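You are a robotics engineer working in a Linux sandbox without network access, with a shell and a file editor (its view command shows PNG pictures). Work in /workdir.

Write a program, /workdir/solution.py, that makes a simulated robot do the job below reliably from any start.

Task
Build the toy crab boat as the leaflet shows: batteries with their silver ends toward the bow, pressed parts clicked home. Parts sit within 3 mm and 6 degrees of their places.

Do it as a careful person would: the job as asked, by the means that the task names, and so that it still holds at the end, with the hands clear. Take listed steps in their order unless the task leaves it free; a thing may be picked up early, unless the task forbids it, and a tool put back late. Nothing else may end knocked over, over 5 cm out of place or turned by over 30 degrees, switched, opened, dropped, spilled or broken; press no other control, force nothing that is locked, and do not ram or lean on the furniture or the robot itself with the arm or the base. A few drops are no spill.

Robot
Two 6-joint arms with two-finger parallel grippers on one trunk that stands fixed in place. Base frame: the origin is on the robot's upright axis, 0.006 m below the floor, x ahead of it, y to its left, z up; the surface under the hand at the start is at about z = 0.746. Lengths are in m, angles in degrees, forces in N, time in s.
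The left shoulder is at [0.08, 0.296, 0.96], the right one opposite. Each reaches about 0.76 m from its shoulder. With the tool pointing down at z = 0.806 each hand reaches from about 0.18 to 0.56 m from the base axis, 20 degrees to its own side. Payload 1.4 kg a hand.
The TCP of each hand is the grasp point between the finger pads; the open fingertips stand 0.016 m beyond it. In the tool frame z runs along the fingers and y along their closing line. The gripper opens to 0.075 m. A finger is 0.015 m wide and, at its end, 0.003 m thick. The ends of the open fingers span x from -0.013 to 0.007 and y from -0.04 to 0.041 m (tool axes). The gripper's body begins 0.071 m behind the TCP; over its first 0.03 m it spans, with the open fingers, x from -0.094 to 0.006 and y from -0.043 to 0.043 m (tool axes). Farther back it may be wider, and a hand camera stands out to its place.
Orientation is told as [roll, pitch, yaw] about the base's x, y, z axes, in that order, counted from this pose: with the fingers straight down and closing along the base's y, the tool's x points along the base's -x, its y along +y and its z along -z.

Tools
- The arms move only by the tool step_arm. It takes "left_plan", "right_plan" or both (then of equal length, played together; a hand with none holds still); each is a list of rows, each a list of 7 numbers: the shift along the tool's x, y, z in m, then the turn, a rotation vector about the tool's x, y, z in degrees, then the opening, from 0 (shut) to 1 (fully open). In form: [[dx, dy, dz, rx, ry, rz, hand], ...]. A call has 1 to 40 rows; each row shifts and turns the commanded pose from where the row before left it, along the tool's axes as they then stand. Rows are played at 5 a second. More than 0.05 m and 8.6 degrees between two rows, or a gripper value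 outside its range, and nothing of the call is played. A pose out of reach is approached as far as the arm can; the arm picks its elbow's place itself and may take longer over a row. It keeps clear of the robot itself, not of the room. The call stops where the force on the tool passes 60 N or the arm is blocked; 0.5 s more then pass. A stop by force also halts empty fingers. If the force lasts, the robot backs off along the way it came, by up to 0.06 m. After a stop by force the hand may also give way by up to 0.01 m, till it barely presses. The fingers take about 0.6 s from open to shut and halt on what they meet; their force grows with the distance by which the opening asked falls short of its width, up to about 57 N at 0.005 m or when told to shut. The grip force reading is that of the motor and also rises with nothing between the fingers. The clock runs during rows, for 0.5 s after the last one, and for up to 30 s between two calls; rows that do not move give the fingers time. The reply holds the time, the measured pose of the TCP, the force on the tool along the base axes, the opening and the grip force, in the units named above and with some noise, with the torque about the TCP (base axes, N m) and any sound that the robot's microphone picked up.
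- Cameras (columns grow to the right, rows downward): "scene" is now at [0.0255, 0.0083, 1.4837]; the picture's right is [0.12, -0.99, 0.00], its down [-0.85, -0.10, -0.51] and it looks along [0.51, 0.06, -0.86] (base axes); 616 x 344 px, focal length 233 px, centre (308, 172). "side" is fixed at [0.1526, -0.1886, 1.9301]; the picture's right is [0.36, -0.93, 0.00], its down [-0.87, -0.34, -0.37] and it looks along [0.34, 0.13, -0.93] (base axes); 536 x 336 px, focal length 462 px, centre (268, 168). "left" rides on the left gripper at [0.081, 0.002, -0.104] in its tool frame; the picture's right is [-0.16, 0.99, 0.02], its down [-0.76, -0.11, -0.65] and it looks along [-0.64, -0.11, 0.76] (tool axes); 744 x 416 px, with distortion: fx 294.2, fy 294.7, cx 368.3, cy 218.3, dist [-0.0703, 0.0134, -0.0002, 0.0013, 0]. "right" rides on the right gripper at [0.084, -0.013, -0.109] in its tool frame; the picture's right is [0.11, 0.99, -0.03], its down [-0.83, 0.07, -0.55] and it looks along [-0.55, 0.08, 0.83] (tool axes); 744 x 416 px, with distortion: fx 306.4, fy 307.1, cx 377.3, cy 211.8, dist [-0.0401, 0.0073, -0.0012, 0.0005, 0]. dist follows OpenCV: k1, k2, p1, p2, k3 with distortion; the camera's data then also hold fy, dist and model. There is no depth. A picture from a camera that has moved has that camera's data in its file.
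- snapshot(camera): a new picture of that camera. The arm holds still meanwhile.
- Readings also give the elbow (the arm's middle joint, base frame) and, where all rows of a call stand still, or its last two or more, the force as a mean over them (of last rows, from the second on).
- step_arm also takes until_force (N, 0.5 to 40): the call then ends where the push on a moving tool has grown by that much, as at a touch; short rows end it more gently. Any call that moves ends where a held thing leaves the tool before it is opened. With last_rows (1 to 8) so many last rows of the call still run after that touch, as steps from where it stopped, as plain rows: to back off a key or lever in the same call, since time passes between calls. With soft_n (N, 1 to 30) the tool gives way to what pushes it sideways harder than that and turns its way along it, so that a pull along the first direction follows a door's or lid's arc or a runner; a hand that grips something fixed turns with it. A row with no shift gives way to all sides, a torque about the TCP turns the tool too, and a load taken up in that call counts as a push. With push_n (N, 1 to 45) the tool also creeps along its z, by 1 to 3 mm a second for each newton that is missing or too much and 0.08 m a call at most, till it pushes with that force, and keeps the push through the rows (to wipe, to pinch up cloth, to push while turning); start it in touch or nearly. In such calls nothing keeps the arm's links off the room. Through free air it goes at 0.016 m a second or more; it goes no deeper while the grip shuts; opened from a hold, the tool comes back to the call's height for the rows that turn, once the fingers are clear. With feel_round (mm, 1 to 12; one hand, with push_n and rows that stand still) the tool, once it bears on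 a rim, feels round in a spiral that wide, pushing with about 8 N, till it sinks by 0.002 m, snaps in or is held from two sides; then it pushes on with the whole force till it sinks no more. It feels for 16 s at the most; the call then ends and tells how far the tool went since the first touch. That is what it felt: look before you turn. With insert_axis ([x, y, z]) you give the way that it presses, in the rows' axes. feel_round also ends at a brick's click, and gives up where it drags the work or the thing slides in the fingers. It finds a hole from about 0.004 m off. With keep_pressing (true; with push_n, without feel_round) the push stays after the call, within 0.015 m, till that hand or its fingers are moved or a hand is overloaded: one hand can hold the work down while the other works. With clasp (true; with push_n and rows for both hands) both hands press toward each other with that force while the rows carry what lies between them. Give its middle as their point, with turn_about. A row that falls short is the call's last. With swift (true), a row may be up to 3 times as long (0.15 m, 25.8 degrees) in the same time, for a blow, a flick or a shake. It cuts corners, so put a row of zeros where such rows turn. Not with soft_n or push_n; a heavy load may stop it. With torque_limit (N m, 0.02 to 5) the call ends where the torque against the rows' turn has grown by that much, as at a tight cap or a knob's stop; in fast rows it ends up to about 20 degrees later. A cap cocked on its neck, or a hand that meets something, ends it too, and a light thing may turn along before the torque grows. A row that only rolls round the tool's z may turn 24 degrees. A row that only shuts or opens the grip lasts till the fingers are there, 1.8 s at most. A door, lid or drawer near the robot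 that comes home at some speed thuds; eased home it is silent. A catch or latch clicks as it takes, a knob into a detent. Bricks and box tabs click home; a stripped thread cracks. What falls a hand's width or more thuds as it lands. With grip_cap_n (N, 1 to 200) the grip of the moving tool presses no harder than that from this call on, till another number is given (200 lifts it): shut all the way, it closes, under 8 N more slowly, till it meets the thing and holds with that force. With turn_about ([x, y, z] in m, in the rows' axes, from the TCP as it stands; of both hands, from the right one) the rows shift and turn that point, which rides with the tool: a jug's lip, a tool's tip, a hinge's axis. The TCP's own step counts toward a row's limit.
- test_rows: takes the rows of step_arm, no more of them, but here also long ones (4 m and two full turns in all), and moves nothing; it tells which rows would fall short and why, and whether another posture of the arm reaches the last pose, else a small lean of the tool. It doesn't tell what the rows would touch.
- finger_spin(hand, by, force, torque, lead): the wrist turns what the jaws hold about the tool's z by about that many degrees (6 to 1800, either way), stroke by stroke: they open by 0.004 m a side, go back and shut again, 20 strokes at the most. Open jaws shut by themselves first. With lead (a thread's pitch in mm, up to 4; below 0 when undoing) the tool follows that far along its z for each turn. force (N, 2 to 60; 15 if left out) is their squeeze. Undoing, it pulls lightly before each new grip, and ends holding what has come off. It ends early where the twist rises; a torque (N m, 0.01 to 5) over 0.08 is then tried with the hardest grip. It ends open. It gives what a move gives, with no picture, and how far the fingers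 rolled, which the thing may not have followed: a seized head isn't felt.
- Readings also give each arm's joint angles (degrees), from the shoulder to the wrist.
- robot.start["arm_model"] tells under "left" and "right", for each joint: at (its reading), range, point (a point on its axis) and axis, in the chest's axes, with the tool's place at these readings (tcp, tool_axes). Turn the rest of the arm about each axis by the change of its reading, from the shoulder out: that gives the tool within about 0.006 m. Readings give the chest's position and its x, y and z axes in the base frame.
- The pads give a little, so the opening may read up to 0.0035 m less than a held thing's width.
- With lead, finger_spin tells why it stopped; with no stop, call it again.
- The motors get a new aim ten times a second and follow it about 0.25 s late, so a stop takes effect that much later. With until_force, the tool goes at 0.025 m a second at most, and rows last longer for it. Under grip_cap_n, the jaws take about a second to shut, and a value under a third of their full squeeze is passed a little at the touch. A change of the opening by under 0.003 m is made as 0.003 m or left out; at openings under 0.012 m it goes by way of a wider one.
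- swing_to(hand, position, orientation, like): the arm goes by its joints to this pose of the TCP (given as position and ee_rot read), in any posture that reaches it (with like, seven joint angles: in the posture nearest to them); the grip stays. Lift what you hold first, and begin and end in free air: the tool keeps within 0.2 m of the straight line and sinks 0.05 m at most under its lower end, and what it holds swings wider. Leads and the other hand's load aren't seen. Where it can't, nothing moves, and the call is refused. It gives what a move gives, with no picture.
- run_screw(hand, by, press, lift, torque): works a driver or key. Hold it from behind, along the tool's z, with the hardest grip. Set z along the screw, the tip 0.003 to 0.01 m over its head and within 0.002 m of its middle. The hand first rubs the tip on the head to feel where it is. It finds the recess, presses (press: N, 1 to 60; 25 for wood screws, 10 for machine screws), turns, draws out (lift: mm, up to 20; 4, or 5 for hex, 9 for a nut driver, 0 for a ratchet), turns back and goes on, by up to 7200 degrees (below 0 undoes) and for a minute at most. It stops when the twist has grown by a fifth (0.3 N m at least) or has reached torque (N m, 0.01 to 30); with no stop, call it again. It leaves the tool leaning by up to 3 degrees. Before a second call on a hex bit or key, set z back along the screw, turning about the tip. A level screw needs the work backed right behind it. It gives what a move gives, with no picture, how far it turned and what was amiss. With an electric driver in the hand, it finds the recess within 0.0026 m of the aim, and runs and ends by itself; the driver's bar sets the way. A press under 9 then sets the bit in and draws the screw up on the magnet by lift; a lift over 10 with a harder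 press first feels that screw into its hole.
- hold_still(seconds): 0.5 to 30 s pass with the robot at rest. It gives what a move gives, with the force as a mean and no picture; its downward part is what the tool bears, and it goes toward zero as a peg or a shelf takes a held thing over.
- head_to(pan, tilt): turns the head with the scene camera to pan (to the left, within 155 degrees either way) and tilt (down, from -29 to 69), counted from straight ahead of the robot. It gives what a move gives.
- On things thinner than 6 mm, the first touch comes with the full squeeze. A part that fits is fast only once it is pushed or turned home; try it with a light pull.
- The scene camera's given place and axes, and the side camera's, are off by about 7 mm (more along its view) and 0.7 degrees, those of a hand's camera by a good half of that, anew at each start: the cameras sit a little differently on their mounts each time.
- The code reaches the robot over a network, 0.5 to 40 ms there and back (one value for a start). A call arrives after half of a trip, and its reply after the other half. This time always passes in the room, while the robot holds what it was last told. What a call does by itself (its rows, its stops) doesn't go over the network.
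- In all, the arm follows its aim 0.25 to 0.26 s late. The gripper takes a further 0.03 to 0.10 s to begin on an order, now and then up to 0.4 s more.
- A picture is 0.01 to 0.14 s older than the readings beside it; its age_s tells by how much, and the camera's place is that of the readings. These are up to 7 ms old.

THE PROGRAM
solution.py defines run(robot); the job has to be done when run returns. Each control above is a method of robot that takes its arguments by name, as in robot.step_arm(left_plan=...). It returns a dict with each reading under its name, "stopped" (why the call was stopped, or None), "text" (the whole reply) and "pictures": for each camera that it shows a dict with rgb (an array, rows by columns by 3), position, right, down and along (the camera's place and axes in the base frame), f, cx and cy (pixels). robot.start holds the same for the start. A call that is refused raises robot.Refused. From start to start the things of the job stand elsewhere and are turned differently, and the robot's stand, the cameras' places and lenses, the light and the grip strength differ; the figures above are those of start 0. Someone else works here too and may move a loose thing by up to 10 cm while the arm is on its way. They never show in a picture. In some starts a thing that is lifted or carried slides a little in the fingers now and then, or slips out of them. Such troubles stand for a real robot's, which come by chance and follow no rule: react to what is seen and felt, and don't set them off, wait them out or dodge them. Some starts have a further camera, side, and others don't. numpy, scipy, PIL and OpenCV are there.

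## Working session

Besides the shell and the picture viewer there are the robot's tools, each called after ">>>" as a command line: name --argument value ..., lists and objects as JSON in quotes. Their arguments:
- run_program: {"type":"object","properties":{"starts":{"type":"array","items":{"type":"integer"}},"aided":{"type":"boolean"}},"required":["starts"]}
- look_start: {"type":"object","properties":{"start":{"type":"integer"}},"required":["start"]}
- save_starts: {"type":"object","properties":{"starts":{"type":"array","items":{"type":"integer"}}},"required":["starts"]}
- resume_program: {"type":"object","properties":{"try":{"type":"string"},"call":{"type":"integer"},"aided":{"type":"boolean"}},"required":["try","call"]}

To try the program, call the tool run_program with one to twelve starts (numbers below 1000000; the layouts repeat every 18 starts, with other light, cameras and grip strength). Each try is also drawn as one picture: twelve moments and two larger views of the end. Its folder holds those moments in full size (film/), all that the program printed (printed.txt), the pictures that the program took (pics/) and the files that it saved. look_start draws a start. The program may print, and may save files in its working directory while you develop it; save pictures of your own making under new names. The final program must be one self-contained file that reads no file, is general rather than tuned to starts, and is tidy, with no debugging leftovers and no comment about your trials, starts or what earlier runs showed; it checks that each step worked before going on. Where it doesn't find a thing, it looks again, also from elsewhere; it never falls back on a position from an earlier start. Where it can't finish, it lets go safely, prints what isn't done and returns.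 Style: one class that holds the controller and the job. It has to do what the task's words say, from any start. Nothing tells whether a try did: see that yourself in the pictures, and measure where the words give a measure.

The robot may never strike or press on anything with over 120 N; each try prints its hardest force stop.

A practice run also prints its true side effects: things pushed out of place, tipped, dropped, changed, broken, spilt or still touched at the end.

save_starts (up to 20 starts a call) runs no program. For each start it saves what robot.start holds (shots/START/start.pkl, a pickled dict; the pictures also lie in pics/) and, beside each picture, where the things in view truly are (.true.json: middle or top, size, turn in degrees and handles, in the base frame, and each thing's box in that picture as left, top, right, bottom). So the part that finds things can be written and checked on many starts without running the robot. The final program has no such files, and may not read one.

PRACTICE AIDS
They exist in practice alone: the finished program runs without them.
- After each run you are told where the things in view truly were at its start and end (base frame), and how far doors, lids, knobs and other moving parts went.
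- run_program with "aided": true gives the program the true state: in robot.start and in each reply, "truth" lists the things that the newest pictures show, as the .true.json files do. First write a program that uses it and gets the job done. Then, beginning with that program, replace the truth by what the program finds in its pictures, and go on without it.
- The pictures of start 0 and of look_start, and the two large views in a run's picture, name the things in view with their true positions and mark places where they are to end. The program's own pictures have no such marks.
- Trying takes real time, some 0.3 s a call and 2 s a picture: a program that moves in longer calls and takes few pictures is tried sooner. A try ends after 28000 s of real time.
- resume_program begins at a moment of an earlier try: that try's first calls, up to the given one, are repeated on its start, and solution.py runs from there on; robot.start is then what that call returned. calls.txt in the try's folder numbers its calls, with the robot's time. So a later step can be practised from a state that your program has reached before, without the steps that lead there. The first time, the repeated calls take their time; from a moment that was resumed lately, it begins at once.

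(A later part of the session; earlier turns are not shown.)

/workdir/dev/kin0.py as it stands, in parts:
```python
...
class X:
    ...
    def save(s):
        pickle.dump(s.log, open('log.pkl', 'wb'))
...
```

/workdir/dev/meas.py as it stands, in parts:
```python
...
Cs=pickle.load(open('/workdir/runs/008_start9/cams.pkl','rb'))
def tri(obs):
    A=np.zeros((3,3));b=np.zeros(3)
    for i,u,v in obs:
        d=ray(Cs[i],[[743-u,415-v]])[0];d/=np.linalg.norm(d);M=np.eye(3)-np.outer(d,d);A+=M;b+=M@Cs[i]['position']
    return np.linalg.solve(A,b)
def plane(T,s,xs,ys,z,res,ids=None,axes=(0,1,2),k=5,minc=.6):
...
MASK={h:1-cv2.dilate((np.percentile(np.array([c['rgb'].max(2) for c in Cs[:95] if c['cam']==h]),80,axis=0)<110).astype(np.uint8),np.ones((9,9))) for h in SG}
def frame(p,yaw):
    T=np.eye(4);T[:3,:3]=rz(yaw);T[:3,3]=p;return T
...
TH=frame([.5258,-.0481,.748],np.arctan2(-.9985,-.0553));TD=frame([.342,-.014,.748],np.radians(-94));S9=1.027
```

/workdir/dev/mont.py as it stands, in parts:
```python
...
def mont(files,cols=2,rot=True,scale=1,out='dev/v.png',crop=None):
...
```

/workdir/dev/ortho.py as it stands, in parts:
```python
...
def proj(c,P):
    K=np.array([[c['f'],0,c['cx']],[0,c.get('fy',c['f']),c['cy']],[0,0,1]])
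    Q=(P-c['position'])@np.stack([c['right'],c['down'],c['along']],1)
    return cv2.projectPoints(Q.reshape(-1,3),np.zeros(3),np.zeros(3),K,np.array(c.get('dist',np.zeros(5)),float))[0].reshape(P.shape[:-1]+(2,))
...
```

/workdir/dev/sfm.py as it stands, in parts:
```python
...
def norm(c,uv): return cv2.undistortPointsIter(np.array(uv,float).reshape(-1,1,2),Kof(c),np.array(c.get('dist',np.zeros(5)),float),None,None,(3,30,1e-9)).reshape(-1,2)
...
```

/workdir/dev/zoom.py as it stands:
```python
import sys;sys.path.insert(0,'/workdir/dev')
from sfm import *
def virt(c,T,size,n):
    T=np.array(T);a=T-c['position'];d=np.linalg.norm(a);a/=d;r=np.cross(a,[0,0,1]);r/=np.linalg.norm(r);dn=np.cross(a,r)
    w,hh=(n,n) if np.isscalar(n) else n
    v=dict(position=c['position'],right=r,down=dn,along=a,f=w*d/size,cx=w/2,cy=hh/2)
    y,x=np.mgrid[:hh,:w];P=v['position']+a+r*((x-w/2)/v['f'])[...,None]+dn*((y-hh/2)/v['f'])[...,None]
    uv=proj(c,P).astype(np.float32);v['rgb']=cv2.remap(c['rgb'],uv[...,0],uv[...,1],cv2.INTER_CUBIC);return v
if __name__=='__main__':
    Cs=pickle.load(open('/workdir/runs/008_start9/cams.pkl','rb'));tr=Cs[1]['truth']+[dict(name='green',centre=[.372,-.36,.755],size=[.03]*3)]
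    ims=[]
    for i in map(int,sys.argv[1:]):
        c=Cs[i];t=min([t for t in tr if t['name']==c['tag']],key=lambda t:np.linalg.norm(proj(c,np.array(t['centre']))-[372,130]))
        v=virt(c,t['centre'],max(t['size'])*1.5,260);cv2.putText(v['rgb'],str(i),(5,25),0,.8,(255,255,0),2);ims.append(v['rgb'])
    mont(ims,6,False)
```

View /workdir/dev/v.png

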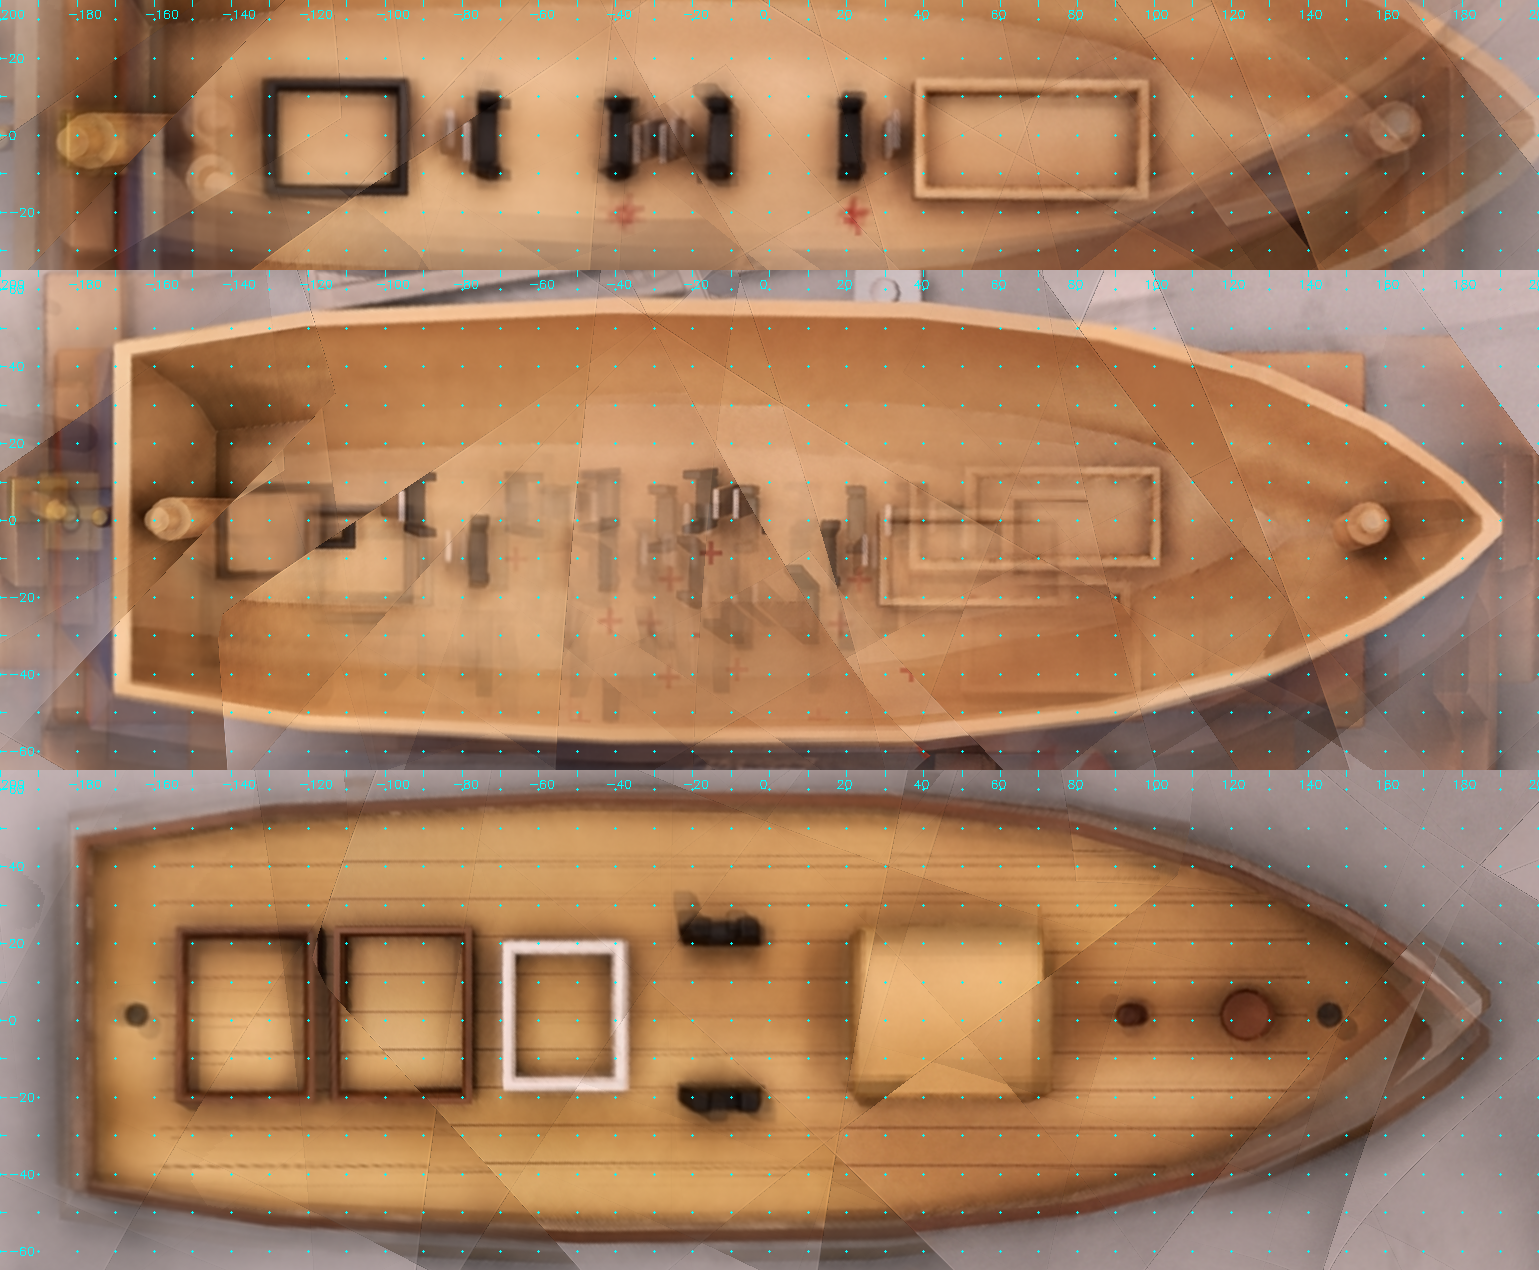

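```bash
cd /workdir; cat >> dev/meas.py <<'E'
TH[:3,3]+=TH[:3,0]*.01*S9;TD[:3,3]+=TD[:3,1]*.0013
def best(P,k=2,el=(.0,.75)):
    r=[]
    for i in range(2,95):
        c=Cs[i];D=P-c['position'];d=np.linalg.norm(D)
        if D@c['along']<.6*d or not el[0]<-D[2]/d<el[1]: continue
        u,v=proj(c,P)
        if 25<u<720 and 25<v<390 and MASK[c['cam']][int(v)-20:int(v)+20,int(u)-20:int(u)+20].all(): r.append(((D@c['along'])**2/d,i))
    return [i for _,i in sorted(r)[:k]]
E
python3 - <<'E'
import sys;sys.path.insert(0,'dev')
from meas import *
ims=[]
for T,p,sz,el in ((TH,(-189,0,42),50,(0,.7)),(TH,(-166,0,62),35,(0,.7)),(TH,(-110,0,26),70,(.55,.85)),(TH,(-36,0,28),50,(.55,.85)),(TH,(30,0,26),60,(.55,.85)),(TD,(-13,0,12),70,(0,.7)),(TD,(110,0,10),70,(0,.7)),(TD,(47,0,12),90,(0,.7)),(TD,(-75,0,6),80,(0,.7)),(TD,(-175,-40,6),50,(0,.7)),(TD,(165,0,10),70,(0,.7)),(TH,(140,0,30),150,(0,.7))):
    P=T[:3,:3]@p*S9/1000+T[:3,3]
    for i in best(P,2,el):
        v=virt(Cs[i],P,sz/1000,260);cv2.putText(v['rgb'],str(i),(5,25),0,.8,(255,255,0),2);ims.append(v['rgb'])
mont(ims,6,False)
E
```

```text
(no output)
```

View /workdir/dev/v.png

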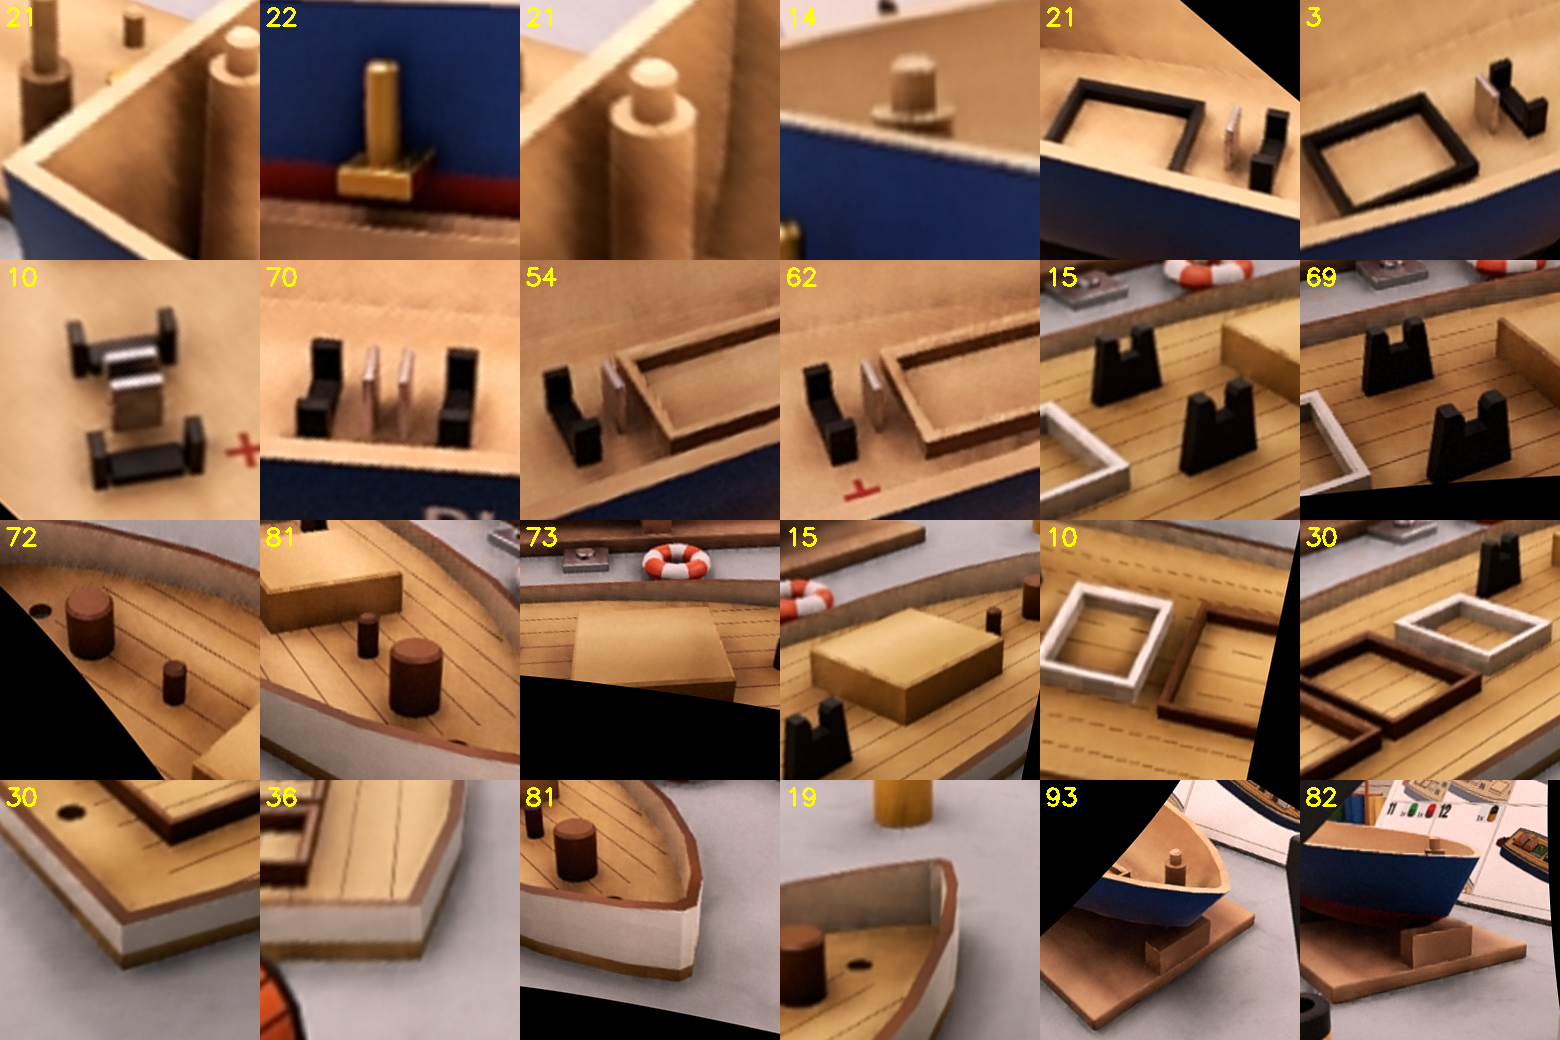

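```bash
cd /workdir; python3 - <<'E'
import sys;sys.path.insert(0,'dev')
from meas import *
ims=[]
for h in MASK: MASK[h][:]=1
def TT(i,h='right'):
    p,R,g=Cs[i]['tools'][h];T=np.eye(4);T[:3,:3]=R;T[:3,3]=p;print(i,R.T@(Cs[i]['position']-p),g);return T
for i in range(95,111): Cs[i]['rgb']=(255*(Cs[i]['rgb']/255)**.55).astype(np.uint8)
ims.append(plane(TT(97),1,(-120,130),(-230,30),3,.5,[97],(0,2,1)))
ims.append(plane(TT(103),1,(-125,125),(-230,30),-5,.5,[103],(1,2,0)))
ims.append(plane(TT(99),1,(-125,125),(-230,30),-5,.5,[99],(1,2,0)))
ims.append(plane(TT(96),1,(-70,70),(-100,30),6,.28,[96],(1,2,0)))
ims.append(plane(TT(95,'left'),1,(-110,30),(-100,30),37.5,.28,[95],(0,2,1)))
ims.append(plane(TT(98),1,(-70,70),(-100,30),6,.28,[98],(1,2,0)))
mont(ims,3,False)
E
```

```text
97 [-0.0061  0.3941 -0.0119] 0.0
103 [-0.3949  0.0065 -0.0049] 0.075
99 [-0.3949  0.0077 -0.0049] 0.0
96 [ 0.0887 -0.0127 -0.1053] 0.075
95 [ 0.0761  0.0056 -0.1035] 0.075
98 [ 0.0887 -0.0129 -0.1053] 0.0
```

View /workdir/dev/v.png

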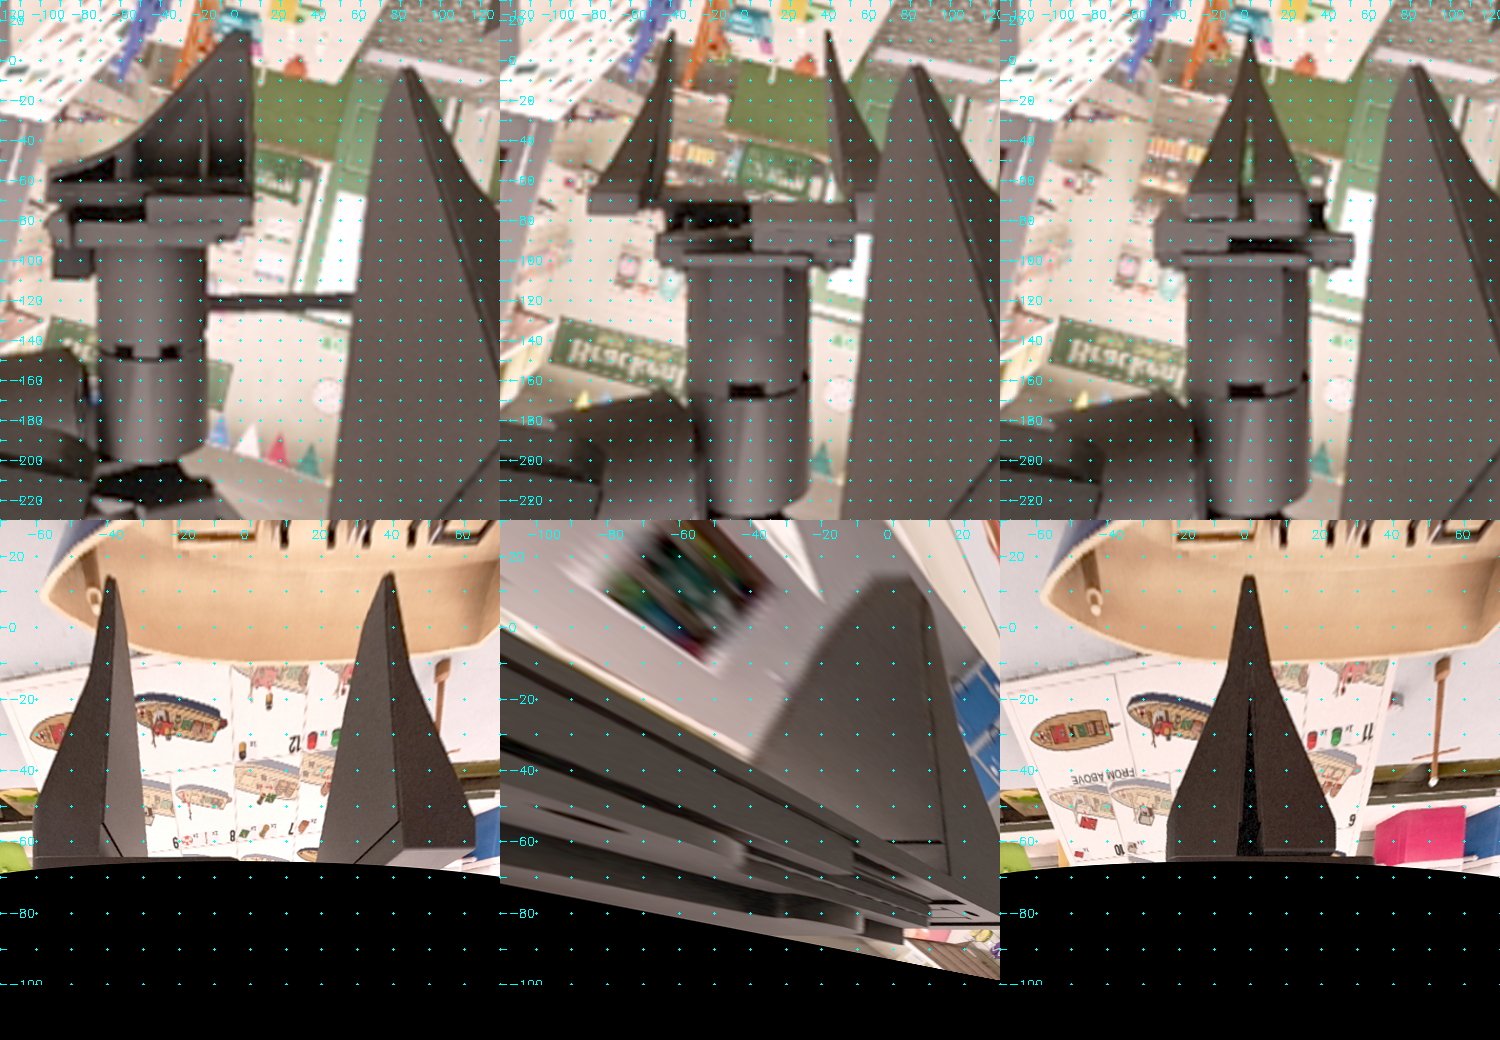

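```bash
cd /workdir; python3 - <<'E'
import sys;sys.path.insert(0,'dev')
from meas import *
a=plane(TH,S9,(-440,200),(-100,100),7,.42)
tr={t['name']:t for t in Cs[1]['truth']}
F=lambda n:frame([*tr[n]['centre'][:2],.748],np.radians(tr[n]['yaw']))
ims=[plane(F('boat rudder'),S9,(-38,38),(-38,38),6,.2,[44]),plane(F('cabin roof'),S9,(-38,38),(-38,38),9,.2,[88]),plane(F('boat mast'),S9,(-76,76),(-5,147),0,.4,[42],(1,2,0)),plane(F('boat motor'),S9,(-38,38),(-38,38),12,.2,[43])]
im2=[plane(TH,S9,(-57,57),(-20,94),-180,.3,[22],(1,2,0)),plane(F('wheelhouse'),S9,(-38,38),(-18,58),25,.2,[79],(0,2,1)),plane(F('toy creel'),S9,(-38,38),(-38,38),18,.2,[32]),plane(F('winch drum'),S9,(-38,38),(-38,38),11,.2,[40])]
Image.fromarray(np.vstack([a[:,:1520],np.hstack([m[:380,:380] for m in ims]),np.hstack([m[:380,:380] for m in im2])])).save('dev/v.png')
print(tri([(66,363,160),(62,470,155),(7,530,148)]))
obs,R,C,X,n,e=pickle.load(open('runs/008_start9/sfm.pkl','rb'))
X=(X-[.4,0,.9])*1.0069+[.4027,-.001,.8956]
m=(X[:,0]>.62)&(X[:,0]<.85)&(X[:,1]<.1)&(X[:,1]>-.36)&(X[:,2]>.77)&(X[:,2]<1.05);P=X[m]
for k in (.02,.005,.002,.001):
    c=P.mean(0);N=np.linalg.svd(P-c,full_matrices=False)[2][2];P=P[abs((P-c)@N)<k]
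print(c,N,P[:,2].max(),len(P))
E
```

```text
[ 0.6565 -0.3282  0.7901]
[ 0.7197 -0.1252  0.8665] [-0.8533 -0.0865  0.5141] 1.018374429339867 1181
```

View /workdir/dev/v.png

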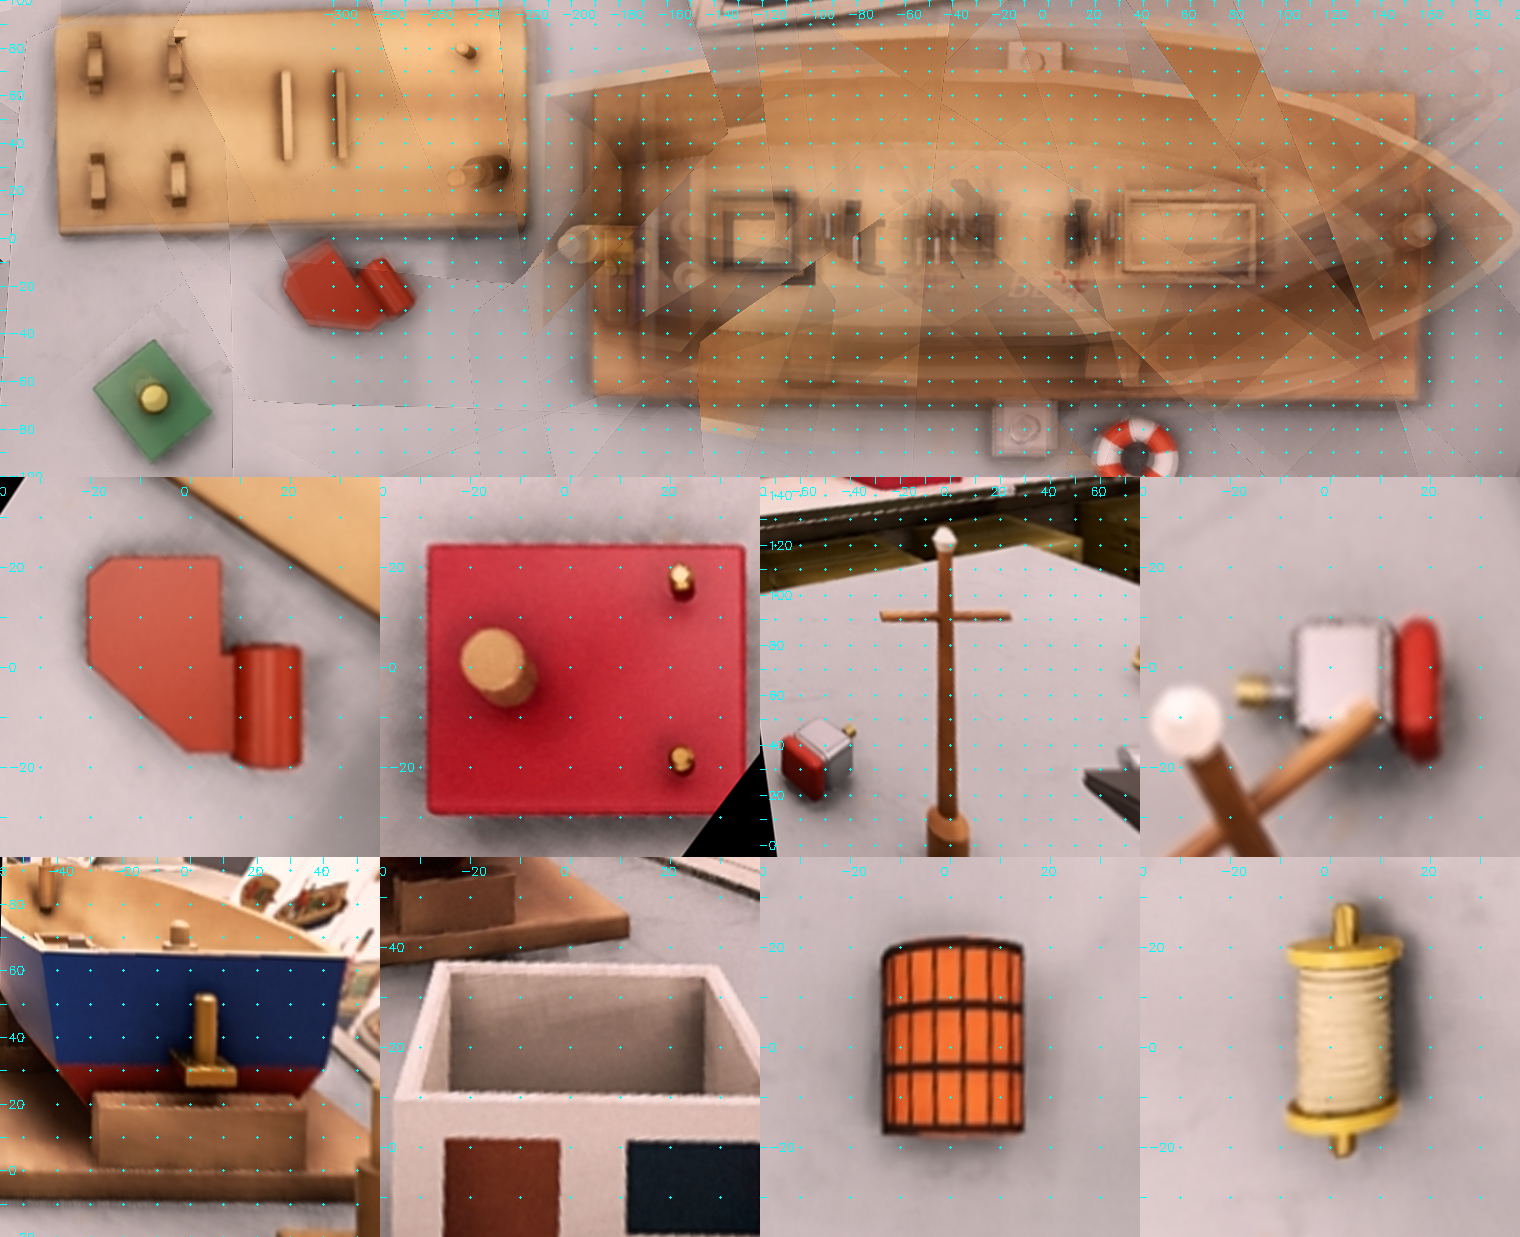

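```bash
cd /workdir; ls; ls dev runs
```

```text
dev
pics
runs
shots
solution.py
start0
dev:
__pycache__
base0.py
errfit.py
kin0.py
leaf.py
leaflet.png
lv.py
meas.py
mont.py
ortho.py
sfm.py
tab.py
v.png
v2.png
zoom.py

runs:
002_start1
003_start0
004_start9
005_start9
006_start0
007_start9
008_start9
009_start0
009_start1
009_start2
009_start3
010_start0
011_start0
```

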